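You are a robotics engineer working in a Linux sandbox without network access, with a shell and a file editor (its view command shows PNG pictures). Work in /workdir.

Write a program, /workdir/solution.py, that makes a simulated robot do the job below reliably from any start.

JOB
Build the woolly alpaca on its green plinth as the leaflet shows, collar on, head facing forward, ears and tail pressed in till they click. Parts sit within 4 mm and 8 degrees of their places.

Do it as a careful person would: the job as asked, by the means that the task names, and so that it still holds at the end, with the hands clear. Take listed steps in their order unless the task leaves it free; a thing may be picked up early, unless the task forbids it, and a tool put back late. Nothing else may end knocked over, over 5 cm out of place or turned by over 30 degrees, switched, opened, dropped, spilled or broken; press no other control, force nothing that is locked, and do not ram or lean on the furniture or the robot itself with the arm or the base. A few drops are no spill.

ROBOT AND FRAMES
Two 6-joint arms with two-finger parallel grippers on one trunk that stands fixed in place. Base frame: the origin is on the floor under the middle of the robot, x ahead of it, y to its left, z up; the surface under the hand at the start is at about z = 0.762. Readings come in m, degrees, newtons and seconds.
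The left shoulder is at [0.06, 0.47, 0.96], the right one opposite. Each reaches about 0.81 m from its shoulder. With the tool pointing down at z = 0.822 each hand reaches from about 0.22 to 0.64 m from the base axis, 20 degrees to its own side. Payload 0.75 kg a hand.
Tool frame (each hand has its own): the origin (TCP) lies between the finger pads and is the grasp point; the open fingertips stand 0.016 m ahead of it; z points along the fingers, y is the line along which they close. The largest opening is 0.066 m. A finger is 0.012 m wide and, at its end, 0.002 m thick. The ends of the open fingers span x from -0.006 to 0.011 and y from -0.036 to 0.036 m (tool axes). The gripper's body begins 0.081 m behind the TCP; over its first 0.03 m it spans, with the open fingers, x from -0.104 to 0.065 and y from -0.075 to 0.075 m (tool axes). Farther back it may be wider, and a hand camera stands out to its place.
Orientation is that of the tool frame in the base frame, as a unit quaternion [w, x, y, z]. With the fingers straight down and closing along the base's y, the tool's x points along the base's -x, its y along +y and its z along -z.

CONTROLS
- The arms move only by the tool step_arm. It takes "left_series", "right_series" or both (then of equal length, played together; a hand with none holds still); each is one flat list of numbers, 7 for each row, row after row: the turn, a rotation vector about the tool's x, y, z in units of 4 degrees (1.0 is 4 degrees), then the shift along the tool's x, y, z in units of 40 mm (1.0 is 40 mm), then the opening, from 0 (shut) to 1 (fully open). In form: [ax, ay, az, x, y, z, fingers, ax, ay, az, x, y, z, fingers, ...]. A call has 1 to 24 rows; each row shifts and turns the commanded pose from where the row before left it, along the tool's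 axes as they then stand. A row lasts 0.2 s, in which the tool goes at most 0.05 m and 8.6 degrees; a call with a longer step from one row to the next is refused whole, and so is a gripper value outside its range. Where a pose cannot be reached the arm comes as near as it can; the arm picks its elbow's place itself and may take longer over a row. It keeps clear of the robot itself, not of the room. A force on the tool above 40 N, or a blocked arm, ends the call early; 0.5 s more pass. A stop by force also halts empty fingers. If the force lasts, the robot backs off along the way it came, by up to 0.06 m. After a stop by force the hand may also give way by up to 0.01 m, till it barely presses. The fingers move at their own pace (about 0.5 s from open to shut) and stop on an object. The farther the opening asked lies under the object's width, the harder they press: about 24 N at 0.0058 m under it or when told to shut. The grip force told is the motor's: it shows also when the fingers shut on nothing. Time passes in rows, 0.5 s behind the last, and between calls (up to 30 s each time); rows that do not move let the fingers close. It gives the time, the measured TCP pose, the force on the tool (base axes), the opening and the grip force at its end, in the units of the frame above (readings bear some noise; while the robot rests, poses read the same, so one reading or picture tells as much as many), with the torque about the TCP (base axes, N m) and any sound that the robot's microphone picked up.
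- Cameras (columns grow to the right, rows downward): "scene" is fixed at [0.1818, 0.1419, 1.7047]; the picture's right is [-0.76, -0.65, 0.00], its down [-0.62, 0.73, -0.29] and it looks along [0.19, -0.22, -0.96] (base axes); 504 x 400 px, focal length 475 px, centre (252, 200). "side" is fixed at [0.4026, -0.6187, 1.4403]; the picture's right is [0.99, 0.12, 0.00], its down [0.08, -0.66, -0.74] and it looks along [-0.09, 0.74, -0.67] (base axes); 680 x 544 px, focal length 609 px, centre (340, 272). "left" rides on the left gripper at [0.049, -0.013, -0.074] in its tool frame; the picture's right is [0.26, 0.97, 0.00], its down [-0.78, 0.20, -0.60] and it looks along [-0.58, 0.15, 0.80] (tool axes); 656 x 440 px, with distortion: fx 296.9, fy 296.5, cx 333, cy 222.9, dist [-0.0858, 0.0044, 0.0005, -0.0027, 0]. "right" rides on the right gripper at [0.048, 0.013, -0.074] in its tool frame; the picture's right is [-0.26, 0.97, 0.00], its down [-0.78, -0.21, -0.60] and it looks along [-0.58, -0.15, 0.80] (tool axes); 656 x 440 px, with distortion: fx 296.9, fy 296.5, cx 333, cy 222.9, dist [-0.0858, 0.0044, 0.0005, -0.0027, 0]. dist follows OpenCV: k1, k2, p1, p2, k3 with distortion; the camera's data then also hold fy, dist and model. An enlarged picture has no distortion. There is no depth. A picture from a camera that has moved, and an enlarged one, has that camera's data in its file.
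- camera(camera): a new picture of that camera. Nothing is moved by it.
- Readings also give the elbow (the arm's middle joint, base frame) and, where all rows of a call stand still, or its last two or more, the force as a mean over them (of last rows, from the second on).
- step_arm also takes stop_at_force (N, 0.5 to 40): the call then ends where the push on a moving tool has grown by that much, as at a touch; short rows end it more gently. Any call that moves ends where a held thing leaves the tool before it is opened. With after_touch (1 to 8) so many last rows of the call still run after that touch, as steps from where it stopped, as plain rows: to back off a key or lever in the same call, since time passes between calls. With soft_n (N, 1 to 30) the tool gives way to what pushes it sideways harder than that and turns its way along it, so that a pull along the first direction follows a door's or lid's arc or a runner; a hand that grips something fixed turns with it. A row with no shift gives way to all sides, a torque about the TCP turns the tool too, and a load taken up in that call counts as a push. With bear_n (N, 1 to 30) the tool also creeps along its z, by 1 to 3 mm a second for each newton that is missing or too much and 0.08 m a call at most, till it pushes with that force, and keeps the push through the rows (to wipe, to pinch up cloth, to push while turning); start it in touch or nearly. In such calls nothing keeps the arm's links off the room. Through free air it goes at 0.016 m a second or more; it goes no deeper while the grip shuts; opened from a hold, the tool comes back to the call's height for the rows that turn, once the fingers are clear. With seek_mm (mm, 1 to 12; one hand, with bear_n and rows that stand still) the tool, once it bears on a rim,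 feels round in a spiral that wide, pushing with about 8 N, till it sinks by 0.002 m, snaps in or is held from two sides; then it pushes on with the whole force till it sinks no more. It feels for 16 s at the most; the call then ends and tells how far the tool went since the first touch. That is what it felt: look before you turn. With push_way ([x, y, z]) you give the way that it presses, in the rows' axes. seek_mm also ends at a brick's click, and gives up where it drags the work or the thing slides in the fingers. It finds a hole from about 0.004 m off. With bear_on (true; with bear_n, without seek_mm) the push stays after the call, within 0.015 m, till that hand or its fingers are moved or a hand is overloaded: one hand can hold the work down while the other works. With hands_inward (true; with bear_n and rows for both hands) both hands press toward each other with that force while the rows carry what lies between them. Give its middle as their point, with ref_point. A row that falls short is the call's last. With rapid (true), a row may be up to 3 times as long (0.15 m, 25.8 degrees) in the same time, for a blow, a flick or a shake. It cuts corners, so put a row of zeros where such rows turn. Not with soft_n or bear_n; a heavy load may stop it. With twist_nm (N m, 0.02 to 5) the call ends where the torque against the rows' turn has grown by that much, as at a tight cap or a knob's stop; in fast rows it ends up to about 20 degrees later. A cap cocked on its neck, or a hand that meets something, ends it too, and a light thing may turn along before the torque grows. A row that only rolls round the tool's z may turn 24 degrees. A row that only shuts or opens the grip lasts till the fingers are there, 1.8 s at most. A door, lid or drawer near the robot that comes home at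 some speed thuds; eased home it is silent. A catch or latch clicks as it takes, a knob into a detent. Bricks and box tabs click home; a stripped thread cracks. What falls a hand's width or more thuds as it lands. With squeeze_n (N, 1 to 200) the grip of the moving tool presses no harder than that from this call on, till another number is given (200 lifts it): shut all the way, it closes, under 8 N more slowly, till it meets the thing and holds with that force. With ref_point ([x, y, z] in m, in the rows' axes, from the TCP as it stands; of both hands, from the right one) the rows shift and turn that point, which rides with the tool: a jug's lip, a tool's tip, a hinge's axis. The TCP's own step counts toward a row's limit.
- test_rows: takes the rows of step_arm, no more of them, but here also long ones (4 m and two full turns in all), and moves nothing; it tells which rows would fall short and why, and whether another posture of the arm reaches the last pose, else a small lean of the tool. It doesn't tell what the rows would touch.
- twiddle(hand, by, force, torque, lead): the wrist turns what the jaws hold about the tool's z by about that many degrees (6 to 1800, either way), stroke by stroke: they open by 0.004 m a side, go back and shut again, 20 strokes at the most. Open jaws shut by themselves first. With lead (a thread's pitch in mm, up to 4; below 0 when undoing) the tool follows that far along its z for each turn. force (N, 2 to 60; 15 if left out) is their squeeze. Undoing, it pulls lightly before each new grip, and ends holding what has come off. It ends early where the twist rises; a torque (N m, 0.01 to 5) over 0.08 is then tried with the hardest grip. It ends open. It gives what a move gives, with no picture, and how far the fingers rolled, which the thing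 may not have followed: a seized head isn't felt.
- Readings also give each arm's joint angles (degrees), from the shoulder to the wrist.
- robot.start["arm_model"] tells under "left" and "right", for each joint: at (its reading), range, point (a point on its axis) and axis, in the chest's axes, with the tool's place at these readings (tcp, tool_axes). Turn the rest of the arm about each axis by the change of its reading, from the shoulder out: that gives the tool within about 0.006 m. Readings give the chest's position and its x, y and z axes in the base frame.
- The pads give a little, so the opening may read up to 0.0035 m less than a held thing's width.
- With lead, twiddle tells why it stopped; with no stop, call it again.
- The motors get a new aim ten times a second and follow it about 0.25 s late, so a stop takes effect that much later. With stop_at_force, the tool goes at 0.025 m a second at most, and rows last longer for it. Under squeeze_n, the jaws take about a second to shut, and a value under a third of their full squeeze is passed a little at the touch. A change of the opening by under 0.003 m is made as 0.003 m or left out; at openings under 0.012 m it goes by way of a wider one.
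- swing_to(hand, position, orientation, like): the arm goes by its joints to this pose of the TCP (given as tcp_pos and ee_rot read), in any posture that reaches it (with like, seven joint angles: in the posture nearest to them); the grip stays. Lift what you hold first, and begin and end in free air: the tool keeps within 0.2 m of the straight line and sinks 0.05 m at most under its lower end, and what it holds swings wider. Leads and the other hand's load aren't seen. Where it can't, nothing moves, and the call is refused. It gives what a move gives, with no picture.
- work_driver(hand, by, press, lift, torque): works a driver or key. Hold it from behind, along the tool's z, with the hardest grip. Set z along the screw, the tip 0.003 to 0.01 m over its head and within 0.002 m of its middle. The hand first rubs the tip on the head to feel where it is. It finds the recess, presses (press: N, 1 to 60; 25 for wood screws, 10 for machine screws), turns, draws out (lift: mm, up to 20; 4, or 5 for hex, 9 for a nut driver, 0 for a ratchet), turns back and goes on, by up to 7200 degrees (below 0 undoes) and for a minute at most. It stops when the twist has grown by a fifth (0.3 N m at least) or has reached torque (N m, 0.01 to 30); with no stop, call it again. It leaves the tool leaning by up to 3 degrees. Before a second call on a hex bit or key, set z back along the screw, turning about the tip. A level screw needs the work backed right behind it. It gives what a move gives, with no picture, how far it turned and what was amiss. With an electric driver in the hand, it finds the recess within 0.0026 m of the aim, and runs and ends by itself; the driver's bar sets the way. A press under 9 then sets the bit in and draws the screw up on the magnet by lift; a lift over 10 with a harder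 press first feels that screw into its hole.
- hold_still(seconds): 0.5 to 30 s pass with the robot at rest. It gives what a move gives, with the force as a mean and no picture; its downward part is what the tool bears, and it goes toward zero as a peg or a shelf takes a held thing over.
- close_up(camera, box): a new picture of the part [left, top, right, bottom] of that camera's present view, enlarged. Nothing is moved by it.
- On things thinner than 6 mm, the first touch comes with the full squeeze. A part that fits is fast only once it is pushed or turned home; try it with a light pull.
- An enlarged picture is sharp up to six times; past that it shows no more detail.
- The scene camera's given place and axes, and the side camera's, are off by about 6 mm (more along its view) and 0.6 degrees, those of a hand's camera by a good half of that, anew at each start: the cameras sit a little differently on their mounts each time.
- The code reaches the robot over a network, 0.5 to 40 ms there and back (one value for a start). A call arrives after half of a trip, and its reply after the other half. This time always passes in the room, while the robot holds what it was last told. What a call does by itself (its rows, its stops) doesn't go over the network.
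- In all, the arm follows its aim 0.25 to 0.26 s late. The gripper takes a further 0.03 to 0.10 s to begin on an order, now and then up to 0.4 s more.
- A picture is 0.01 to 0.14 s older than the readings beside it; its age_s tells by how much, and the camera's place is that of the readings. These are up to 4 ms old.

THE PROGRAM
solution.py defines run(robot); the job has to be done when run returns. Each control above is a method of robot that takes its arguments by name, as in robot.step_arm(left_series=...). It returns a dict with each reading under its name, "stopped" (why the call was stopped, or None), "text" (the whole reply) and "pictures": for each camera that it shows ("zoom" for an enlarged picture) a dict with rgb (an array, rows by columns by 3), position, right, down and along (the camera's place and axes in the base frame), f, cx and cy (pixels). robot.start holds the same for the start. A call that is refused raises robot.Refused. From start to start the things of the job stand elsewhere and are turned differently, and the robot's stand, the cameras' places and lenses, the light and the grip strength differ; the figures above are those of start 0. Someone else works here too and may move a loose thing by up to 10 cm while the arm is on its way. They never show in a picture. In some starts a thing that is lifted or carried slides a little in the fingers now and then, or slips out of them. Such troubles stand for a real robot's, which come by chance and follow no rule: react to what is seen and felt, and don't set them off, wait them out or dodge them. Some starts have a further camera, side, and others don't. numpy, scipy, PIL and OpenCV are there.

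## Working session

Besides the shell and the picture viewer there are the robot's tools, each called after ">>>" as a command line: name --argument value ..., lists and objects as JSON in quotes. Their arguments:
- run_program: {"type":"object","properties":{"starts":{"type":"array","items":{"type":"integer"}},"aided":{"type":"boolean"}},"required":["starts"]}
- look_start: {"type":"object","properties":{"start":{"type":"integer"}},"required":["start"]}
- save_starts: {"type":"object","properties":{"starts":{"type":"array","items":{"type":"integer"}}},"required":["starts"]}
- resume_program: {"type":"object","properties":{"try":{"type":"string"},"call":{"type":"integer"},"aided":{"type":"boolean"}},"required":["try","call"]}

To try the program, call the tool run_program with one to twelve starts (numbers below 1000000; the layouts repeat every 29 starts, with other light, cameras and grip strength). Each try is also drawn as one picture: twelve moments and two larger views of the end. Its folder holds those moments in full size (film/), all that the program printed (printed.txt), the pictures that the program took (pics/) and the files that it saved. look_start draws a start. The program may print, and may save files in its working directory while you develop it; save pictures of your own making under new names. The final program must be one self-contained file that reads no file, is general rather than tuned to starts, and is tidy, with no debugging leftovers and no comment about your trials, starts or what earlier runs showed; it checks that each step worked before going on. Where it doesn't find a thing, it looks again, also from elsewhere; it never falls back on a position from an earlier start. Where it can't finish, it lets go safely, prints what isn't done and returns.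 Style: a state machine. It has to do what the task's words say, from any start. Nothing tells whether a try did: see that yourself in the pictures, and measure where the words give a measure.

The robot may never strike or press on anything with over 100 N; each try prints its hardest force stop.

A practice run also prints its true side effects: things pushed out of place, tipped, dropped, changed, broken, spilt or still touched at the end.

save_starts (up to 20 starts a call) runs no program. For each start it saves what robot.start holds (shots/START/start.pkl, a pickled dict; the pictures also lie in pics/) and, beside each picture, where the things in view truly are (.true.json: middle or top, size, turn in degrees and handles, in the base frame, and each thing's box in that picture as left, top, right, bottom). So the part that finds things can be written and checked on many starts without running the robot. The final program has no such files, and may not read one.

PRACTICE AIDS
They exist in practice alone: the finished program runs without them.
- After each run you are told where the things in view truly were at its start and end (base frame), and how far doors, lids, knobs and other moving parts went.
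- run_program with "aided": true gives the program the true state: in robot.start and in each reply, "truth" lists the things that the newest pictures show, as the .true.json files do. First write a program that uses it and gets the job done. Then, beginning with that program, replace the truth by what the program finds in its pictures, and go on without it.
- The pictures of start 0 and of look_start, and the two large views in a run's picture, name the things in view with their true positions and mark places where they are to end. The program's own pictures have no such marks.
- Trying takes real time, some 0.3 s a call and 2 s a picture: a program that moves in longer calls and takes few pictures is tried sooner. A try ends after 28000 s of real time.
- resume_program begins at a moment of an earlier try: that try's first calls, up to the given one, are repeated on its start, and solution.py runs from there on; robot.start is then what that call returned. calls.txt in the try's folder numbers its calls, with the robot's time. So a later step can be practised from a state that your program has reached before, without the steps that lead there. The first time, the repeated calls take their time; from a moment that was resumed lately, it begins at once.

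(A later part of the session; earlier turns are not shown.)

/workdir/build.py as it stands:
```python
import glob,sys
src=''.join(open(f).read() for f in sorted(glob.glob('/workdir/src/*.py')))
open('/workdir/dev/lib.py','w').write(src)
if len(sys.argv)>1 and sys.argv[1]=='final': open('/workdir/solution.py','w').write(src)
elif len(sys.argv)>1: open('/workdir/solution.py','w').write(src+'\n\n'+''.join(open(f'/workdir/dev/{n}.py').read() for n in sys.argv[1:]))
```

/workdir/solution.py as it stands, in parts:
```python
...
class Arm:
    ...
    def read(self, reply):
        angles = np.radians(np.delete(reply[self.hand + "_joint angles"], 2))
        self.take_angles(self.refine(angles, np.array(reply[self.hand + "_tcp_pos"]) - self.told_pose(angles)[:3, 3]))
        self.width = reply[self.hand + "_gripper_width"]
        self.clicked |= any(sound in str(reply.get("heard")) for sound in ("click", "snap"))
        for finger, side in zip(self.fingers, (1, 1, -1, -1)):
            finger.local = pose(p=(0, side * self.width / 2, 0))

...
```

```bash
cd /workdir && cat src/d_arm.py
```

```text
# ----------------------------------------------------------------------------------------------
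# The arms
# ----------------------------------------------------------------------------------------------

UPPER_ARM, FOREARM, WRIST_TO_TCP = np.array([0.05955, 0.0, 0.3]), 0.3, 0.1997
LOWEST = np.radians([-175, -104, 2, -175, -105, -175])
HIGHEST = np.radians([175, 70, 178, 175, 126, 175])
DOWN = np.diag([-1.0, 1.0, -1.0])
FULL_OPENING = 0.066
FINGERTIP = np.array([3.5, 0.0, 16.0]) * MM

STIFFNESS = np.array([60.0, 330.0, 220.0, 80.0, 100.0, 12.0])
UNMODELLED = spread(0.5, 0.13)


def finger_shapes(side):
    slices = [(16, -1.5, 8.7, 0, 1.6), (-30, -21.5, 17, 3.7, 24.5), (-47, -29, 28, 5, 27.5), (-69, -22, 16, 6, 26)]
    slices = [(z, x0, x1, side * y0, side * y1) for z, x0, x1, y0, y1 in slices]
    return Shape().boxes(*slices[:2]), Shape().boxes(*slices[1:])


def palm_shape(side):
    blocks = [(-94, -69, -22, 16, -76, 76), (-200, -90, -36, 24, -30, 30), (-140, -92, -120, -66, -23, 23),
              (-140, -116, -66, -36, -20, 20), (-100, -78, 16, 62, 13 * side - 13, 13 * side + 13)]
    shape = Shape()
    for low, high, *span in blocks:
        shape.boxes((low, *span), (high, *span))
    return shape


FINGER_SHAPES = {side: finger_shapes(side) for side in (1, -1)}
FOREARM_SHAPE = Shape().boxes((-25, -25, 25, -38, 38), (150, -25, 25, -38, 38)).boxes(
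    (150, -36, 36, -40, 40), (322, -36, 36, -40, 40))
UPPER_ARM_SHAPE = Shape().boxes((0, -25, 25, -50, 50), (310, -25, 70, -45, 45))


class Linkage(Frame):
    """From an arm's shoulder to its TCP. Its unknowns are the errors of the six joint readings."""

    def __init__(self, side, shoulder):
        super().__init__("linkage", parent=shoulder)
        self.side, self.reading, self.errors = side, np.zeros(6), np.zeros(6)

    def links(self, angles):
        """The upper arm's, forearm's and TCP's poses from the shoulder, and the joints' axes."""
        a, b, c, d, e, f = angles
        upper = rot_z(self.side * a) @ rot_y(b)
        fore = upper @ rot_y(c)
        rolled = fore @ rot_z(self.side * d)
        tool = rolled @ rot_y(e) @ rot_z(self.side * f)
        elbow = upper @ UPPER_ARM
        tcp = elbow + FOREARM * fore[:, 2] + WRIST_TO_TCP * tool[:, 2]
        axes = self.side * UP, upper[:, 1], upper[:, 1], self.side * fore[:, 2], rolled[:, 1], self.side * tool[:, 2]
        return pose(upper), pose(rolled, elbow), pose(tool, tcp), np.array(axes)

    def tcp(self, angles):
        return self.links(angles)[2]

    def jacobian(self, angles):
        """The TCP's twist for each joint, in the shoulder's axes."""
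        _, fore, tool, axes = self.links(angles)
        pivots = np.array([(0, 0, 0), (0, 0, 0), fore[:3, 3]] + [tool[:3, 3] - WRIST_TO_TCP * tool[:3, 2]] * 3)
        return np.vstack([np.cross(axes, tool[:3, 3] - pivots).T, axes.T])

    def solutions(self, T):
        """The joint angles, elbow up, that put the TCP at T from the shoulder."""
        wrist = T[:3, 3] - WRIST_TO_TCP * T[:3, 2]
        upper, kink = norm(UPPER_ARM), math.atan2(UPPER_ARM[0], UPPER_ARM[2])
        cosine = (wrist @ wrist - upper ** 2 - FOREARM ** 2) / (2 * upper * FOREARM)
        if abs(cosine) > 1:
            return []
        bend, waist = math.acos(cosine), heading(wrist)
        lean = (math.atan2(math.hypot(wrist[0], wrist[1]), wrist[2]) - kink
                - math.atan2(FOREARM * math.sin(bend), upper + FOREARM * cosine))
        M = (rot_z(waist) @ rot_y(lean + bend + kink)).T @ T[:3, :3]
        pitch = math.atan2(math.hypot(M[0, 2], M[1, 2]), M[2, 2])
        return [np.array([self.side * waist, lean, bend + kink, self.side * math.atan2(k * M[1, 2], k * M[0, 2]),
                          k * pitch, self.side * math.atan2(k * M[2, 1], -k * M[2, 0])]) for k in (1, -1)]

    def state(self):
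        return self.errors

    def displace(self, state, change):
        self.errors = state + change
        self.local = self.tcp(self.reading + self.errors)

    def change_from(self, state):
        return self.errors - state

    def lever(self, point):
        return super().lever(point) @ self.jacobian(self.reading + self.errors)


class Drive:
    """How the joints trail their commands: they sag under the arm's weight, and turn only once the command has
    crossed a slack that friction leaves. What the commands are truly off by is learnt from every free move."""

    def __init__(self, linkage):
        self.linkage, self.trim = linkage, np.zeros(12)
        self.covariance = np.diag(np.radians([0] * 6 + [0.06] * 6 + [0.03, 0.1, 0.06, 0.03, 0.04, 0.03]) ** 2)
        self.command = None

    def lose_track(self, angles):
        self.command = angles - self.lag(angles)[0]
        self.covariance[:6] = self.covariance[:, :6] = 0
        self.covariance[:6, :6] = spread(5, 0.8, self.linkage.tcp(angles)[:3, 3])

    def lag(self, angles):
        """The joints' sag, and half their slack."""
        _, fore, tool, axes = self.linkage.links(angles)
        elbow, wrist = fore[:3, 3], tool[:3, 3] - WRIST_TO_TCP * tool[:3, 2]
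        hand = wrist + 0.1 * tool[:3, 2]
        levers = elbow + wrist + hand, wrist + hand - 2 * elbow, hand - wrist, hand - wrist
        loads = np.array([0, *(cross(UP, lever) @ axis for lever, axis in zip(levers, axes[1:])), 0])
        sag = loads * (0, 0.89, 0.68, 4.6, 2.6, 0)
        slack = 0.117, max(0.315 + 0.45 * loads[1], 0.4), 0.39, 0.106, 0.175, 0.1
        return np.radians(sag) + self.trim[:6], np.maximum(np.radians(slack) + self.trim[6:], 0.03 * DEG)

    def lead(self, angles, ways):
        """The command under which joints that turn these ways (1, -1, or 0 for still) read these angles."""
        sag, slack = self.lag(angles)
        return angles - sag + ways * slack

    def urge(self, angles, ways):
        """The further lead for joints that stick, so that they already trail these ways by more than their slack."""
        sag, slack = self.lag(angles)
        return ways * np.clip(ways * (self.command + sag - angles) - slack - 0.1 * DEG, 0, 0.5 * DEG)

    def scatter(self, angles):
        """The covariance of what each move adds to the joints' aim by chance."""
        back = np.linalg.pinv(self.linkage.jacobian(angles), 0.01)
        return back @ spread(0.6, 0.13) @ back.T + np.diag(np.radians([0.05, 0.08, 0.1, 0.05, 0.05, 0.05]) ** 2)

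    def best_step(self, angles, lever, wanted):
        """The joints' step that brings lever @ step nearest to what is wanted; joints left still add no scatter."""
        scatter, best = 0.6 * self.scatter(angles), (math.inf, None)
        for free in map(np.array, itertools.product((0, 1), repeat=6)):
            used = lever * free
            step = np.linalg.solve(used.T @ used + 1e-3 * np.eye(6), used.T @ wanted)
            cost = norm(used @ step - wanted) ** 2 + np.trace(used @ scatter @ used.T)
            best = min(best, (cost, step), key=lambda pair: pair[0])
        return best[1]

    def learn(self, angles, ways, travel):
        """Takes in where a free move, travel radians long, has ended, with the joints last turning these ways."""
        self.covariance[6:12, 6:12] += np.eye(6) * (0.01 * DEG) ** 2 * (1 + min(travel / DEG, 60))
        sag, slack = self.lag(angles)
        behind = self.command + sag - angles
        ways = np.where((ways == 0) & (np.abs(behind) > slack), np.sign(behind), ways)
        offset = np.eye(6)
        offset[:3, 3:] = -skew(self.linkage.tcp(angles)[:3, 3])
        offset = np.linalg.pinv(self.linkage.jacobian(angles), 0.01) @ offset
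        turned = ways != 0
        H, surprise = np.hstack([offset, np.eye(6), -np.diag(ways)])[turned], (ways * slack - behind)[turned]
        S = H @ self.covariance @ H.T + self.scatter(angles)[np.ix_(turned, turned)]
        S += np.diag(np.maximum(surprise ** 2 - 5 * np.diag(S), 0))
        gain = self.covariance @ H.T @ np.linalg.inv(S)
        self.covariance -= gain @ S @ gain.T
        self.command, self.trim = self.command + offset @ gain[:6] @ surprise, self.trim + gain[6:] @ surprise


class Halted(Exception):
    """A move was cut short, or there is no way to make it."""


def camera_pose(picture):
    left, _, right = np.linalg.svd(np.array([picture["right"], picture["down"], picture["along"]]).T)
    return pose(left @ right, picture["position"])


class Arm:
    """One arm: where it truly is, what it was told, and how to get it somewhere despite its friction."""

    def __init__(self, robot, hand, belief):
        self.robot, self.hand, self.belief = robot, hand, belief
        side = 1 if hand == "right" else -1
        self.origin = np.array([0.06, -0.47 * side, 0.96])
        self.shoulder = Frame("shoulder", pose(p=self.origin))
        self.linkage = Linkage(side, self.shoulder)
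        self.tool = Frame("tool", parent=self.linkage, shape=palm_shape(side))
        self.fingers = [Frame("finger", parent=self.tool, shape=s) for k in (1, -1) for s in FINGER_SHAPES[k]]
        self.upper = Frame("upper arm", parent=self.shoulder, shape=UPPER_ARM_SHAPE)
        self.fore = Frame("forearm", parent=self.shoulder, shape=FOREARM_SHAPE)
        self.limbs = [self.tool, self.upper, self.fore] + self.fingers
        belief.restart(self.shoulder, spread(2.5, (0.35, 0.35, 0.05)))
        belief.restart(self.linkage, np.diag(np.radians([1.2, 0.7, 0.7, 2.2, 1.4, 1.8]) ** 2))
        belief.restart(self.tool, UNMODELLED)
        self.width = self.opening = FULL_OPENING
        self.held, self.clicked, self.failures = None, False, []
        self.read(robot.start)
        self.drive = Drive(self.linkage)
        self.drive.lose_track(self.angles)
        self.lens = {k: v for k, v in robot.start["pictures"][hand].items() if k != "rgb"}
        self.size = robot.start["pictures"][hand]["rgb"].shape[1::-1]
        self.mount = inverse(self.told_pose(self.angles)) @ camera_pose(self.lens)
        self.camera = Frame(hand, self.mount, self.tool)
        along = np.concatenate([self.mount[:3, 2] * 5 * MM, np.zeros(3)])
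        belief.restart(self.camera, spread(2.5, 0.4) + np.outer(along, along))

    @property
    def angles(self):
        return self.linkage.reading

    def told_pose(self, angles):
        return shifted(self.linkage.tcp(angles), self.origin)

    def pose_at(self, angles):
        """Where the tool truly is when the joints read these angles."""
        return self.shoulder.local @ self.linkage.tcp(angles + self.linkage.errors) @ self.tool.local

    def postures(self, T):
        """The readings, within the joints' ranges, that put the tool truly at T."""
        local = inverse(self.shoulder.local) @ T @ inverse(self.tool.local)
        found = [q - self.linkage.errors for q in self.linkage.solutions(local)]
        return [q for q in found if (q > LOWEST + 2.5 * DEG).all() and (q < HIGHEST - 2.5 * DEG).all()]

    def posture_near(self, T, angles):
        """The readings for T that continue from the angles, or None."""
        found = [q for q in self.postures(T) if np.abs(q - angles).max() < 70 * DEG]
        return min(found, key=lambda q: norm(q - angles), default=None)

    def refine(self, angles, twist):
        """Rounded angles, made to agree with a finer reading of the TCP's position or pose."""
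        jacobian = self.linkage.jacobian(angles)[:len(twist)]
        noise = np.diag(np.array([0.05 * MM] * 3 + [0.02 * DEG] * 3)[:len(twist)] / (0.05 * DEG)) ** 2
        return angles + jacobian.T @ np.linalg.solve(jacobian @ jacobian.T + noise, twist)

    def take_angles(self, angles):
        keep = math.exp(-norm(angles - self.angles) / (50 * DEG))
        self.belief.fade(self.tool, keep, (1.005 - keep ** 2) * UNMODELLED)
        self.tool.local = nudged(np.eye(4), keep * twist_between(np.eye(4), self.tool.local))
        self.set_angles(angles)

    def set_angles(self, angles):
        self.linkage.reading = angles
        self.linkage.displace(self.linkage.errors, 0)
        self.upper.local, self.fore.local = self.linkage.links(angles + self.linkage.errors)[:2]

    def read(self, reply):
        angles = np.radians(np.delete(reply[self.hand + "_joint angles"], 2))
        self.take_angles(self.refine(angles, np.array(reply[self.hand + "_tcp_pos"]) - self.told_pose(angles)[:3, 3]))
        self.width = reply[self.hand + "_gripper_width"]
        self.clicked |= any(sound in str(reply.get("heard")) for sound in ("click", "snap"))
        for finger, side in zip(self.fingers, (1, 1, -1, -1)):
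            finger.local = pose(p=(0, side * self.width / 2, 0))

    def read_picture(self, picture):
        told = camera_pose(picture) @ inverse(self.mount)
        self.take_angles(self.refine(self.angles, twist_between(self.told_pose(self.angles), told)))

    def send(self, commands):
        """Plays the joint commands, each in as few rows as it can take."""
        rows, reached = [], []
        for start, end in zip([self.drive.command] + commands, commands):
            twist = twist_between(self.linkage.tcp(start), self.linkage.tcp(end))
            length = max(norm(twist[:3]) / 0.047, norm(twist[3:]) / (8.1 * DEG), np.abs(end - start).max() / (14 * DEG))
            steps = np.linspace(start, end, 2 + int(length))
            poses = [self.linkage.tcp(q) for q in steps]
            rows += [[*(rot_log(A[:3, :3].T @ B[:3, :3]) / (4 * DEG)), *(apply(inverse(A), B[:3, 3]) / 0.04),
                      self.opening / FULL_OPENING] for A, B in zip(poses, poses[1:])]
            reached += list(steps[1:])
        for k in range(0, len(rows), 24):
            reply = self.robot.step_arm(**{self.hand + "_series": [float(v) for row in rows[k:k + 24] for v in row]})
            self.read(reply)
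            last = reached[k:k + 24][-1]
            self.drive.command = min([last] + self.linkage.solutions(self.linkage.tcp(last)),
                                     key=lambda q: norm(q - self.angles))
            if reply["stopped"] or any("out of reach" in key for key in reply):
                self.drive.lose_track(self.angles)
                raise Halted(reply["stopped"] or "out of reach")

    def pace(self, corners, speed):
        """Readings along the corners, speed metres apart at the most, easing off toward the end."""
        dense = np.vstack([np.linspace(a, b, 2 + int(np.abs(b - a).max() / (4 * DEG)))[:-1]
                           for a, b in zip(corners, corners[1:])] + [corners[-1]])
        poses = [self.linkage.tcp(q) for q in dense]
        twists = np.array([twist_between(A, B) for A, B in zip(poses, poses[1:])])
        effort = np.max([np.linalg.norm(twists[:, :3], axis=1) / speed,
                         np.linalg.norm(twists[:, 3:], axis=1) / (7.6 * DEG),
                         np.abs(np.diff(dense, axis=0)).max(1) / (10 * DEG)], axis=0)
        marks = np.concatenate([[0], np.cumsum(effort + 1e-9)])
        steps = [0.0, 0.5] + [1.0] * max(math.ceil(marks[-1] - 1.4), 0) + [0.6, 0.3]
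        when = np.cumsum(steps) * marks[-1] / sum(steps)
        return np.array([np.interp(when, marks, column) for column in dense.T]).T

    def follow(self, path, speed=0.044):
        """Goes through free air along the path of readings."""
        points = self.pace([self.angles] + path, speed)
        steps = np.diff(points, axis=0)
        ways = np.sign(steps) * (np.abs(steps) > 0.01 * DEG)
        self.send([self.drive.lead(points[0], 0.7 * ways[0])] + list(map(self.drive.lead, points[1:], ways)))
        steady = (ways[-1] == ways[-2]) & (np.abs(points[-1] - points[-3]) > 0.4 * DEG)
        self.drive.learn(self.angles, ways[-1] * steady, norm(points[-1] - points[0]))

    def line(self, shift, speed=0.03):
        """Carries the tool straight by the shift, as far as the arm reaches."""
        path, T = [self.angles], self.tool.world
        for share in np.linspace(0, 1, 2 + int(norm(shift) / 0.02))[1:]:
            angles = self.posture_near(shifted(T, share * shift), path[-1])
            if angles is None:
                break
            path.append(angles)
        self.follow(path, speed)

    def grip(self, opening):
        self.opening = min(opening, FULL_OPENING)
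        self.send([self.drive.command])

    def miss(self, goal, point):
        """The twist about the point (tool frame) that would take the tool to the goal."""
        return np.concatenate([apply(goal, point) - apply(self.tool.world, point),
                               twist_between(self.tool.world, goal)[3:]])

    def nudge(self, goal, point, push=None):
        """One short move of the point (tool frame) toward its place. Where it may touch something, push is given:
        with how many newtons it is to press down besides, or zero."""
        before, miss = self.angles, self.miss(goal, point)
        jacobian = self.linkage.lever(apply(self.tool.world, point))
        weights = 1 / np.array([0.5 * MM, 0.5 * MM, 0.8 * MM, 0.6 * DEG, 0.6 * DEG, 0.8 * DEG])
        step = self.drive.best_step(before, weights[:, None] * jacobian, weights * miss)
        if norm(step) > 3 * DEG:
            target = self.posture_near(goal, before)
            step = step * 3 * DEG / norm(step) if target is None else target - before
        more = -push * jacobian[2] / STIFFNESS if push else self.drive.urge(before, np.sign(step))
        self.send([self.drive.lead(before + step, np.sign(step)) + more])
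        if push is None:
            moved = self.angles - before
            self.drive.learn(self.angles, np.sign(moved) * (np.abs(moved) > 0.1 * DEG), norm(moved))

    def settle(self, goal, point, tolerance, stride=0.012, tries=8, push=None):
        """Brings the point (tool frame) to its place, sinking by at most stride a move; tells if it got there."""
        for _ in range(tries + int(max(-self.miss(goal, point)[2], 0) / stride)):
            miss = self.miss(goal, point)
            if norm(miss[:2]) < tolerance and abs(miss[2]) < 1.5 * tolerance and norm(miss[3:]) < 1.2 * DEG:
                return True
            sink = stride if norm(miss[:2]) < max(4 * tolerance, 3 * MM) else 0
            self.nudge(shifted(goal, max(-miss[2] - sink, 0) * UP), point, push)
            if min(sink, -miss[2]) > 7 * MM and self.miss(goal, point)[2] - miss[2] < 1.5 * MM:
                raise Halted("something is in the way")
        return norm(self.miss(goal, point)[:3]) < 2.5 * tolerance

    def rise(self, height, stride):
        """Draws the fingertips straight up in short moves, out of what they may touch."""
        start = self.tool.world
        for _ in range(3 + int(height / stride)):
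            risen = -self.miss(start, FINGERTIP)[2]
            if risen > height - MM:
                break
            self.nudge(shifted(start, min(risen + stride, height) * UP), FINGERTIP, 0)
```

```bash
cd /workdir && python3 build.py final && cat > dev/unused.py <<'E'
import ast,re,collections,sys
src=open('/workdir/solution.py').read()
t=ast.parse(src)
loads=collections.Counter()
for n in ast.walk(t):
    if isinstance(n,ast.Name) and isinstance(n.ctx,ast.Load): loads[n.id]+=1
    if isinstance(n,ast.Attribute) and isinstance(n.ctx,ast.Load): loads[n.attr]+=1
    if isinstance(n,ast.keyword) and n.arg: loads['kw:'+n.arg]+=1
for n in ast.walk(t):
    if isinstance(n,(ast.FunctionDef,ast.ClassDef)) and not loads[n.name] and not n.name.startswith('__'): print('def',n.name,n.lineno)
    if isinstance(n,ast.Attribute) and isinstance(n.ctx,ast.Store) and not loads[n.attr]: print('attr',n.attr,n.lineno)
    if isinstance(n,(ast.Import,ast.ImportFrom)):
        for a in n.names:
            if not loads[a.asname or a.name]: print('import',a.name)
for n in t.body:
    if isinstance(n,ast.Assign):
        for m in ast.walk(n):
            if isinstance(m,ast.Name) and isinstance(m.ctx,ast.Store) and not loads[m.id]: print('const',m.id,n.lineno)
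for f in ast.walk(t):
    if isinstance(f,ast.FunctionDef):
        L={m.id for m in ast.walk(f) if isinstance(m,ast.Name) and isinstance(m.ctx,ast.Load)}
        for m in ast.walk(f):
            if isinstance(m,ast.Name) and isinstance(m.ctx,ast.Store) and m.id not in L and m.id!='_': print('local',f.name,m.id,m.lineno)
        for a in f.args.args:
            if a.arg not in L and a.arg!='self': print('arg',f.name,a.arg,f.lineno)
for i,l in enumerate(src.split('\n'),1):
    if len(l)>120: print('long',i,len(l))
print('comments:'); 
for i,l in enumerate(src.split('\n'),1):
    if '#' in l and not l.startswith('# ---'): print(i,l.strip())
E
python3 dev/unused.py
```

```text
def survey 2392
def foresee 2416
def examine 2437
def take 2496
def carry 2517
def align 2538
def press 2580
def release 2592
def check 2616
def recover 2629
def inspect 2647
def give_up 2672
long 384 121
long 834 122
long 839 122
long 1827 121
long 1903 121
long 1922 121
long 1983 125
long 1994 127
long 2035 122
long 2249 125
long 2353 122
comments:
21 # Rigid transforms
162 # Shapes: edges to look for and convex pieces that hide them (built in millimetres)
330 # Fitting shapes to pictures
671 # The kit. Each part's origin lies on the face that it sits on, z up, x toward the alpaca's nose.
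680 # The leaflet's steps: the part, what it goes onto, and where.
802 # How each thing can rest on the table, the usual way first: rolled about x and pitched about y by these degrees,
803 # and alike again after a turn of so many.
812 # How each part is handled (millimetres and degrees).
813 #   grip, width: where the fingers take it, and how wide it is there; spins: from how many sides they can;
814 #   depth: how far the fingertips reach past the grip; tilt: the best angle of the fingers to its axis;
815 #   turns: in how many ways it fits its seat; travel: how far it slides into its seat;
816 #   mouth: how far above its seat it has to be lined up; entry: the point that leads;
817 #   wriggle: how far it may be turned to and fro where it sticks.
829 # Further ways to pinch a part, good enough to move it: the middle, the width and the line of closing.
830 # A round part that lies is taken with its x pointing up.
845 # The arms
1196 # Planning: grasps, ways through the air, and places to watch from
1545 # Searching pictures for things
1721 # The workplace: what stands where, how to look at it, and how to get about in it
1799 # Pictures
1824 # Keeping track of known things
1882 # Finding lost things
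2004 # Getting about
2164 # The job
2230 # What is to be done
2308 # Looking at the work
2390 # The states
```

```bash
cd /workdir && cat src/c_parts.py src/f_search.py
```

```text
# ----------------------------------------------------------------------------------------------
# The kit. Each part's origin lies on the face that it sits on, z up, x toward the alpaca's nose.
# ----------------------------------------------------------------------------------------------

LEG_HOLES = [(x, y, 22.0) for x in (40.0, -40.0) for y in (13.0, -13.0)]
RACK_HOLES = [(x, y, 24.0) for x in (24.0, -24.0) for y in (27.0, -27.0)]
EAR_HOLES = [(-5.0, y, 32.0) for y in (9.5, -9.5)]
NECK_HOLE, TAIL_HOLE = (40.0, 0.0, 44.0), (-46.0, 0.0, 44.0)
LEG_LENGTH, NECK_LENGTH = 55.0, 56.0

# The leaflet's steps: the part, what it goes onto, and where.
STEPS = [("leg", "plinth", LEG_HOLES), ("body", "plinth", [(0, 0, 22 + LEG_LENGTH)]), ("tail", "body", [TAIL_HOLE]),
         ("neck", "body", [NECK_HOLE]), ("collar", "body", [NECK_HOLE]), ("head", "neck", [(0, 0, NECK_LENGTH)]),
         ("ear", "head", EAR_HOLES)]
Seat = namedtuple("Seat", "name base local")


def seats_on(name, base, holes):
    """The seats for a kind of part. The body fits its legs either way round."""
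    return [Seat(name, base, pose(rot_z(turn), np.array(hole) * MM))
            for hole in holes for turn in ((0, math.pi) if name == "body" else (0,))]


def slab(half_x, half_y, radius, height):
    return Shape().solid([(z, half_x - 0.25, half_y - 0.25, radius) for z in (0.25, height - 0.25)], creases=(1,))


def plinth_shape():
    shape = slab(75, 42, 13.8, 22)
    for place in LEG_HOLES:
        shape.hole(*place, 4.1, 0.9)
    return shape.paint(GREEN, [(x, y, 22) for x in (-64, 0, 64) for y in (-32, 0, 32)])


def parts_rack_shape():
    shape = slab(45, 50, 4.2, 24)
    for place, half in zip(RACK_HOLES, (3.3, 2.9, 6.4, 2.9)):
        shape.hole(*place, half, 1.1, square=half > 6)
    return shape


def leg_shape():
    return (Shape().solid([(-15, 2.4), (-13, 4), (0, 4)], unseen=(2,))
            .solid([(0, 7.25), (11, 7.25)], creases=(1,))
            .solid([(11, 6.85), (LEG_LENGTH, 6.85)], creases=(1,), unseen=(0,))
            .solid([(LEG_LENGTH, 4), (63.5, 4), (65.5, 2.4)], unseen=(0,))
            .paint(WOOD, circle(6.9, 25, 4) + circle(6.9, 45, 4)))


def body_shape():
    shape, band = Shape(), pose(rot_y(math.pi / 2), (0, 0, 22))
    for x, y, _ in LEG_HOLES:
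        shape.hole(x, y, 0, 4.1, 0.9, below=True)
    return (shape.solid([(z, 59.8, 21.7, 11) for z in (0.3, 43.8)], creases=(1,), unseen=(0,), tolerance=0.2)
            .solid([(z, 62, 23.9, 12.5) for z in (1.5, 40.5)], cue=HUE_EDGE, tolerance=0.7)
            .solid([(x, 24.2, 25.2, 4) for x in (-27.5, 17.5)], band, cue=HUE_EDGE, tolerance=0.7)
            .hole(*NECK_HOLE, 6.15, 0.9, square=True).hole(*TAIL_HOLE, 3.05, 0.9)
            .paint(WHITE, [(x, y, z) for x in (-20, 10) for y, z in ((0, 46.5), (25.5, 22), (-25.5, 22), (0, -2.5))])
            .paint(WOOD, [(x, y, z) for x in (-36, 26) for y in (-12, 12) for z in (0, 44)]))


def neck_shape():
    return (Shape().solid([(z, 5.8, 5.8, 0) for z in (-14, 0)], unseen=(1,), tolerance=0.15)
            .solid([(0, 11), (NECK_LENGTH, 11)], creases=(1,))
            .solid([(3, 12.05), (54, 12.05)], cue=HUE_EDGE, tolerance=0.5)
            .solid([(z, 5.8, 5.8, 0) for z in (NECK_LENGTH, 68)], creases=(1,), tolerance=0.15)
            .paint(WHITE, circle(12.2, 28)).paint(WOOD, [(0, 0, 68.2), (0, 0, -14.2)]))


def head_shape():
    skull = [(z, 18 - d, 17 - d, 6.8 - d) for z, d in ((0, 0.6), (1.5, 0), (30.3, 0), (31.7, 0.5))]
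    muzzle = [(z, 10.5 - d, 10 - d, 5.2 - d) for z, d in ((0, 2.5), (1, 1), (3.5, 0), (16, 0), (18.5, 1), (19.5, 2.5))]
    shape = Shape().solid(skull, creases=(3,), tolerance=0.3).solid(muzzle, pose(p=(26.5, 0, 0)), tolerance=0.4)
    for place in EAR_HOLES:
        shape.hole(*place, 2.55, 0.8)
    shape.hole(0, 0, 0, 6.15, 0.9, square=True, below=True)
    return shape.paint(WHITE, circle(6, 32, 2) + circle(12, 32, 2) + circle(12, 0, 4) + circle(18, 22, 4)[1:])


def ear_shape():
    return (Shape().solid([(-10, 1.7), (-9.2, 2.45), (0, 2.45)], unseen=(2,))
            .solid([(0, 4.5), (6, 5.95), (12, 6.2), (18, 5.5), (24, 4), (30, 1)], creases=(0,))
            .paint(WOOD, circle(6, 6, 5) + circle(5.6, 18, 5)))


def tail_shape():
    pompom = [(15.4 - 12.3 * math.cos(a), 12.3 * math.sin(a)) for a in np.linspace(0.15, math.pi - 0.15, 10)]
    return (Shape().solid([(-12, 2.2), (-11.2, 2.95), (0, 2.95)], unseen=(2,))
            .solid([(0, 5.2), (5, 5.2)], creases=(0,), unseen=(1,))
            .solid(pompom, cue=HUE_EDGE, tolerance=0.9)
            .paint(WHITE, circle(12.4, 15.4) + circle(8.8, 24.2, 5) + circle(8.8, 6.6, 5)))


def collar_shape():
    shape = Shape().solid([(0, 17.2), (1.3, 18.4), (9.7, 18.4), (11, 17.2)], cue=HUE_EDGE, tolerance=0.3)
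    rim = ring_points([(10.6, 12.8)], 8, None)[0]
    top = np.broadcast_to(UP, rim.shape)
    shape.add_edges(rim, np.roll(rim, -1, axis=0), top, top, True, ANY_EDGE, 0.4)
    shape.pieces = []
    for k in range(6):
        shape.block([(z, 2.2, 8, 0) for z in (0.5, 10.5)], pose(rot_z(k * math.pi / 3)) @ pose(p=(14.2, 0, 0)))
    return shape.paint(RED, circle(15, 11))


def leaflet_shape():
    """The leaning sheet; its origin is the middle of its front foot, x away from the reader."""
    shape = Shape()
    for low in np.arange(-210, 210, 105):
        shape.boxes((0, 0, 193, low, low + 105), (265, 149, 155, low, low + 105))
    rim = np.array([(34, 210, 60), (0, 210, 0), (0, -210, 0), (34, -210, 60)]) * MM
    face = np.broadcast_to(unit((-265, 0, 150)), (3, 3))
    shape.add_edges(rim[:-1], rim[1:], face, face, True, ANY_EDGE, 0.8)
    along = np.linspace(-200, 200, 9)
    return shape.paint(WHITE, [(4, y, 8) for y in along]).paint(WOOD, [(-9, y, 0) for y in along])


SHAPES = {"plinth": plinth_shape(), "leg rack": slab(45, 50, 4.2, 24), "parts rack": parts_rack_shape(),
          "leg": leg_shape(), "body": body_shape(), "neck": neck_shape(), "head": head_shape(),
          "ear": ear_shape(), "tail": tail_shape(), "collar": collar_shape(), "leaflet": leaflet_shape()}


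def hub(thing):
    """The point, in its own frame, that a thing is best told by and turned about."""
    return np.array(HANDLING[thing.name].grip) * MM if thing.name in HANDLING else np.zeros(3)


def resting(thing, roll, pitch, yaw, spot):
    """The thing's pose when it rests on the table with its hub over the spot."""
    R = rot_z(yaw) @ rot_y(pitch * DEG) @ rot_x(roll * DEG)
    return pose(R, (*(spot[:2] - (R @ hub(thing))[:2]), TABLE_Z - (thing.shape.corners @ R[2]).min()))


# How each thing can rest on the table, the usual way first: rolled about x and pitched about y by these degrees,
# and alike again after a turn of so many.
RESTS = {
    "leaflet": [(0, 0, 360)], "plinth": [(0, 0, 180)], "parts rack": [(0, 0, 360)], "leg rack": [(0, 0, 180)],
    "body": [(0, 0, 360), (90, 0, 360), (-90, 0, 360), (180, 0, 360)],
    "head": [(0, 0, 360), (90, 0, 360), (-90, 0, 360), (180, 0, 360), (0, -90, 360)],
    "collar": [(0, 0, 1)], "neck": [(0, 0, 90), (0, 90, 360)], "leg": [(0, 90, 360)],
    "tail": [(0, 69, 360), (0, 105, 360), (0, 20, 360)], "ear": [(0, 90, 360), (0, 70, 360), (0, 110, 360)],
}

# How each part is handled (millimetres and degrees).
#   grip, width: where the fingers take it, and how wide it is there; spins: from how many sides they can;
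#   depth: how far the fingertips reach past the grip; tilt: the best angle of the fingers to its axis;
#   turns: in how many ways it fits its seat; travel: how far it slides into its seat;
#   mouth: how far above its seat it has to be lined up; entry: the point that leads;
#   wriggle: how far it may be turned to and fro where it sticks.
Handling = namedtuple("Handling", "grip width spins depth tilt turns travel mouth entry wriggle")
HANDLING = {
    "leg": Handling((0, 0, 40), 13.7, 24, 11, 45, 24, 15, 15, (0, 0, -15), 5),
    "body": Handling((0, 0, 31), 50.5, 2, 10, 15, 1, 10.5, 10.5, (0, 0, 0), 1),
    "tail": Handling((0, 0, 15), 24.6, 24, 9, 55, 24, 12, 12, (0, 0, -12), 4),
    "neck": Handling((0, 0, 36), 24.1, 24, 11, 45, 4, 14, 14, (0, 0, -14), 9),
    "collar": Handling((0, 0, 8), 38.0, 24, 8, 25, 24, 68, 60, (0, 0, 0), 6),
    "head": Handling((2, 0, 19), 34.0, 2, 9, 25, 1, 12, 12, (0, 0, 0), 7),
    "ear": Handling((0, 0, 13), 12.4, 24, 6, 65, 24, 10, 10, (0, 0, -10), 4),
}

# Further ways to pinch a part, good enough to move it: the middle, the width and the line of closing.
# A round part that lies is taken with its x pointing up.
OTHER_PINCHES = {
    "ear": [((0, 0, z), width, rot_z(a * DEG) @ (0, 1, 0))
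            for z, width in ((11, 12.4), (4, 12.0), (21, 11.0), (-6, 4.9)) for a in (0, 14, -14, 26, -26)]
    + [((0, y, 10), 40.0, rot_x(a * DEG) @ UP) for y, a in ((0, 0), (3, 0), (-3, 0), (2, 9), (2, -9), (-2, 9), (-2, -9))],
    "tail": [((0, 0, 15), 24.6, rot_z(a * DEG) @ rot_y(b * DEG) @ UP)
             for a in range(0, 360, 20) for b in (38, 48, 60, 75)] + [((0, 0, 15), 24.6, (0, 1, 0))],
    "leg": [((0, 0, 28), 13.7, (0, 1, 0))],
    "neck": [((0, 0, 28), 24.1, (0, 1, 0))],
    "head": [((9.5, 0, 11), 55.0, (1, 0, 0)), ((0, 0, 3), 34.0, (0, 1, 0))] + [((0, y, 16), 32.0, UP) for y in (13, -13)],
    "body": [((-5, 0, 7), 50.5, (0, 1, 0))] + [((-5, y, 22), 48.5, UP) for y in (18, -18)],
}


# ----------------------------------------------------------------------------------------------
# Searching pictures for things
# ----------------------------------------------------------------------------------------------

AREA = np.array([(0.17, -0.34), (0.72, 0.38)])
CELL = 0.15
SMALL, ROUND = ("ear", "tail"), ("ear", "tail", "leg", "collar")
FLAT = ("plinth", "leg rack", "parts rack", "collar")


def without_spin(thing, covariance):
    """The covariance, less the turn of a round part about its own axis, which no picture shows."""
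    axis = np.concatenate([np.zeros(3), thing.local[:3, 2]]) * (thing.name in ROUND)
    keep = np.eye(6) - np.outer(axis, axis)
    return keep @ covariance @ keep


def raised(part):
    """How much higher an ear or the tail lies than it would on the bare table."""
    return apply(part.world, hub(part))[2] - TABLE_Z - HANDLING[part.name].width / 2 * MM


def lies_flat(part):
    """Whether an ear or the tail lies on the bare table as it usually does."""
    return raised(part) < 1.5 * MM and abs(angle_between(part.world[:3, 2], UP) / DEG - RESTS[part.name][0][1]) < 6


def rest_doubt(thing, shift):
    """The uncertainty of a thing that has been seen at rest, to about shift millimetres."""
    pivot = thing.local[:3, :3] @ hub(thing)
    if thing.name in SMALL and lies_flat(thing):
        return spread((shift, shift, 0.25), (1, 1, 9), pivot)
    if thing.name in SMALL:
        return without_spin(thing, spread((shift, shift, 0.4 if raised(thing) < 1.5 * MM else 2), 9, pivot))
    if thing.local[2, 2] > 0.99:
        return spread((shift, shift, 0.15), (0.1, 0.1, 4 + 0.45 * shift * (thing.name == "neck")), pivot)
    roll = np.concatenate([np.zeros(3), thing.local[:3, 2]]) * 25 * DEG * (thing.name == "neck")
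    return spread((shift, shift, 0.8), (1.5, 1.5, 5), pivot) + np.outer(roll, roll)


def bulk_of(thing):
    """Points well inside the thing's largest pieces."""
    largest = max(piece.radius for piece in thing.shape.pieces)
    return apply(thing.world, [piece.centre + 0.7 * (corner - piece.centre) for piece in thing.shape.pieces
                               if piece.radius > 0.9 * largest for corner in piece.facets[::4, 0]])


def is_plausible(part, solids):
    """Whether a part lies in the work area and not inside the solids; an ear lies flat unless they prop it up."""
    spot = apply(part.world, hub(part))[:2]
    propped = solids.distances(apply(part.world, part.shape.cloud(4)), 5 * MM).min() < 4 * MM
    return ((AREA[0] < spot).all() and (spot < AREA[1] - (0.04, 0)).all()
            and solids.distances(bulk_of(part), MM).min() > -2.5 * MM
            and (part.name != "ear" or propped or lies_flat(part)))


def lift_clear(thing, solids, eye):
    """Draws a part toward the eye till its bulk lies on the solids, not in them; gives that twist."""
    bulk = bulk_of(thing)
    rises = np.outer(np.arange(0, 0.04, 0.002), unit(eye - bulk.mean(0)))
    rise = rises[np.argmax([solids.distances(bulk + rise, MM).min() > 0 for rise in rises])]
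    thing.local = shifted(thing.local, rise)
    return np.concatenate([rise, np.zeros(3)])


def silhouette(shot, things, margin):
    """At half size, where the things are in the shot, with a margin of pixels."""
    mask = np.zeros(shot.tint_maps.shape[1:], np.uint8)
    for thing in things:
        for piece in thing.shape.pieces:
            pixels, depth = shot.project(apply(thing.world, piece.facets.reshape(-1, 3)))
            if (depth > 0.01).all():
                cv2.fillConvexPoly(mask, cv2.convexHull(np.clip(pixels / 2, -9999, 9999).astype(np.int32)), 1)
    return cv2.dilate(mask, np.ones((2 * margin + 1,) * 2)) > 0


def outline_in(shot, thing, solids, *sampling):
    """The direction bins and the pixels of the thing's edges in the shot."""
    T, samples = thing.world, edge_samples(shot, thing, solids, *sampling)
    pixels, _, normals = shot.normals(apply(T, samples.points), samples.tangents @ T[:3, :3].T)
    return direction_bins(normals), pixels


class Search:
    """Slides the outline of a thing, with all that it carries, over what other things leave free of a shot."""

    def __init__(self, shot, family, others):
        self.shot, self.family, self.thing = shot, family, family[0]
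        flat = [t for t in others if t.name in FLAT and self.thing.name in HANDLING]
        free = ~(silhouette(shot, [t for t in others if t not in flat], 1)
                 | silhouette(shot, [t for t in others if t.name not in SHAPES and t.parent is None], 9))
        self.edges, self.tints = shot.edge_maps * free, shot.tint_maps * free
        for thing in flat:
            for k, (x, y) in zip(*outline_in(shot, thing, Solids(others), 3, 900, 8)):
                self.edges[[k - 1, k, k - 7], int(y / 2) - 2:int(y / 2) + 3, int(x / 2) - 2:int(x / 2) + 3] = 0
        self.half = int(CELL * shot.focal / 4) + 2
        self.radius = np.linalg.norm(self.thing.shape.corners - hub(self.thing), axis=1).max()

    def merits(self, half, solids, most, margin):
        """How well edges and tints suit the thing for each shift by up to half (at half size)."""
        span = (-half, -half), (half, half)
        outlines = [outline_in(self.shot, thing, solids, 5, most if thing is self.thing else most // 6, margin)
                    for thing in self.family]
        merit = slide(self.edges, *(np.concatenate(v) for v in zip(*outlines)), *span)
        points = np.vstack([apply(t.world, t.shape.swatches) for t in self.family])
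        seen = self.shot.shows(points, margin) & ~solids.hide(points, self.shot.camera.world[:3, 3])
        if not seen.any():
            return merit, np.ones_like(merit)
        tints = np.concatenate([t.shape.tints for t in self.family])[seen]
        return merit, np.clip(2.5 * slide(self.tints, tints, self.shot.project(points[seen])[0], *span) - 0.4, 0.03, 1)

    def spots(self):
        """Places on the table, one for each cell of the shot that has edges and tints to offer. A hand's camera
        is trusted only with what is near it."""
        step, camera = 4 * self.half - 8, self.shot.camera
        for x in np.arange(step / 2, self.shot.size[0] + step / 2, step):
            for y in np.arange(step / 2, self.shot.size[1] + step / 2, step):
                spot = self.shot.on_level((x, y), TABLE_Z)[0]
                distance = norm(spot - camera.world[:3, 3])
                reach = self.half + int(0.3 * self.radius * self.shot.focal / distance)
                rows, columns = (slice(max(int(v / 2) - reach, 0), int(v / 2) + reach) for v in (y, x))
                if ((spot[:2] > AREA[0] - 0.07).all() and (spot[:2] < AREA[1] + 0.07).all()
                        and (camera.parent is None or distance < 0.36)
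                        and np.count_nonzero(self.edges[:, rows, columns] > 90) > 25
                        and all(np.count_nonzero(self.tints[k, rows, columns]) > 25
                                for k in set(self.thing.shape.tints))):
                    yield spot

    def best_shift(self, guess):
        """The merit and the pose of the best place near the guess."""
        self.thing.local, shot = guess, self.shot
        edges, tints = self.merits(self.half, Solids(self.family), 60, -math.inf)
        _, merit, _, where = cv2.minMaxLoc(edges * tints)
        centre = apply(guess, hub(self.thing))
        moved = shot.on_level(shot.project(centre)[0] + 2 * (np.array(where) - self.half), centre[2])[0]
        return merit, shifted(guess, moved - centre)

    def guesses(self, rests, count):
        """The most promising poses that differ from each other, and whether each is an unusual rest."""
        found = []
        for spot in self.spots():
            for k, (roll, pitch, period) in enumerate(rests):
                low, high = (-40, 40) if self.thing.name == "leaflet" else (0, period)
                for yaw in np.arange(low * DEG, high * DEG, 7 * MM / self.radius):
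                    merit, T = self.best_shift(resting(self.thing, roll, pitch, yaw, spot))
                    found.append((merit * (0.9 if k else 1), T, k > 0))
        corners, kept = self.thing.shape.cloud(20), []
        for _, T, unusual in sorted(found, key=lambda option: -option[0]):
            if len(kept) < count and all(np.abs(apply(T - K, corners)).max() > 7 * MM for K, _ in kept):
                kept.append((T, unusual))
        return kept


def find_clutter(shot, known):
    """Blocks over what the shot doesn't show, and over large pale patches that no known thing accounts for."""
    level, table = TABLE_Z + 0.045, np.zeros(shot.tint_maps.shape[1:], np.uint8)
    corners = [(x, y, level) for x, y in ((0.19, -0.3), (0.8, -0.3), (0.8, 0.6), (0.19, 0.6))]
    cv2.fillConvexPoly(table, (shot.project(corners)[0] / 2).astype(np.int32), 1)
    pale = table * (shot.tint_maps[WHITE] > 0) * ~silhouette(shot, known, 12)
    pale = cv2.morphologyEx(pale, cv2.MORPH_OPEN, np.ones((9, 9)))
    beside_wood = cv2.blur(shot.tint_maps[WOOD], (25, 25)) > 40
    patches = [("clutter", 2 * cv2.approxPolyDP(cv2.convexHull(contour), 3, True))
               for contour in cv2.findContours(pale, cv2.RETR_EXTERNAL, cv2.CHAIN_APPROX_NONE)[0]
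               if beside_wood[contour[:, 0, 1], contour[:, 0, 0]].mean() > 0.15]
    for span in ((-0.3, 0.01), (0.99, 1.3)):
        strip = np.array([(span[0], -0.3), (span[1], -0.3), (span[1], 1.3), (span[0], 1.3)])
        patches += [("unseen", strip * shot.size), ("unseen", strip[:, ::-1] * shot.size)]
    blocks = []
    for name, patch in patches:
        rim = shot.on_level(patch, level)
        if len(rim) > 2 and cv2.contourArea(np.float32(rim[:, :2])) > 0.002:
            blocks.append(Frame(name, shape=Shape()))
            blocks[-1].shape.pieces.append(convex_piece(np.vstack([rim + 0.012 * UP, rim - 0.045 * UP])))
    return blocks
```

```bash
cd /workdir && cat dev/ed.py && for n in 384 834 839 1827 1903 1922 1983 1994 2035 2249 2353; do sed -n "${n}p" solution.py; done; grep -n "getattr\|Job\.\|State" dev/tools.py | head -30
```

```text
def sub(f,a,b,n=1):
    f='/workdir/'+f;s=open(f).read();assert s.count(a)>=1,(f,a);open(f,'w').write(s.replace(a,b) if n==0 else s.replace(a,b,n))
def between(f,a,b,new):
    f='/workdir/'+f;s=open(f).read();i=s.index(a);j=s.index(b,i) if b else len(s);open(f,'w').write(s[:i]+new+s[j:])
A,B,C,D,E,F,G,H=['src/'+n+'.py' for n in 'a_geometry b_vision c_parts d_arm e_plan f_search g_senses h_job'.split()]
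        strength, sector = np.concatenate([edge_field(self.smooth[max(top - 8, 0):top + 208])[:, 8 * (top > 0):][:, :200]
    + [((0, y, 10), 40.0, rot_x(a * DEG) @ UP) for y, a in ((0, 0), (3, 0), (-3, 0), (2, 9), (2, -9), (-2, 9), (-2, -9))],
    "head": [((9.5, 0, 11), 55.0, (1, 0, 0)), ((0, 0, 3), 34.0, (0, 1, 0))] + [((0, y, 16), 32.0, UP) for y in (13, -13)],
        """Fits the thing afresh from guesses all around, as if it had been jolted; leaves it there if that is better."""
        others = [t for t in self.blockers() if t not in family and (t.name != "unseen" or shot.camera is self.overhead)]
        places = [step[1:] for step in STEPS if step[0] == part.name] + [("leg rack", RACK_HOLES)] * (part.name == "leg")
        cells = np.array([(x, y, TABLE_Z + 0.007) for x in np.arange(0.2, 0.66, 0.02) for y in np.arange(-0.32, 0.35, 0.02)])
            views = [(near[k] & ~solids.hide(cells, eye, 3 * MM), arm, angles) for arm, angles, eye in self.vantages(cells[k])]
            screens, points = Solids([t for t in self.things if t is not thing]), apply(thing.world, thing.shape.cloud(6))
        """Supposes a part in the seat. Gives for each later one how awkward its seat is, that seat, and what stands then."""
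        entry = self.grasp.hold.grip if self.setting.seat.base is TABLE else np.array(HANDLING[self.part.name].entry) * MM
6:    def __getattr__(s,n):
8:            try: r=getattr(s.r,n)(**k)
30:    return dict(frames=[(f.name,ix.get(f.parent),f.local,getattr(f,'reading',None),getattr(f,'errors',None),w.belief.slots.get(f)) for f in frames],cov=w.belief.covariance.copy(),
35:        g=getattr(cls,name);setattr(cls,name,lambda *a,**k: f(g,*a,**k))
69:for _s in State:
70:    if _s is not State.DONE:
77:            if r is State.REACH: note('PLAN',self.part.name,self.arm.hand,'to',self.setting.seat.name,(self.setting.seat.local[:3,3]/MM).round(),'tilt %.0f open %.0f w %.0f'%(math.copysign(math.acos(-self.grasp.hold.pose[2,2])/DEG,-self.grasp.hold.pose[2,0]),self.grasp.opening/MM,self.grasp.hold.width),'%.1fs'%(time.process_time()-t))
78:            if _s is State.CHECK and self.setting.seat.base is not TABLE: o,a=offset_from(self.setting.seat,self.part);note('RESULT',self.part.name,self.part in self.seated,(o/MM).round(1),a/DEG,'click',self.arm.clicked,'misses',self.misses)
```

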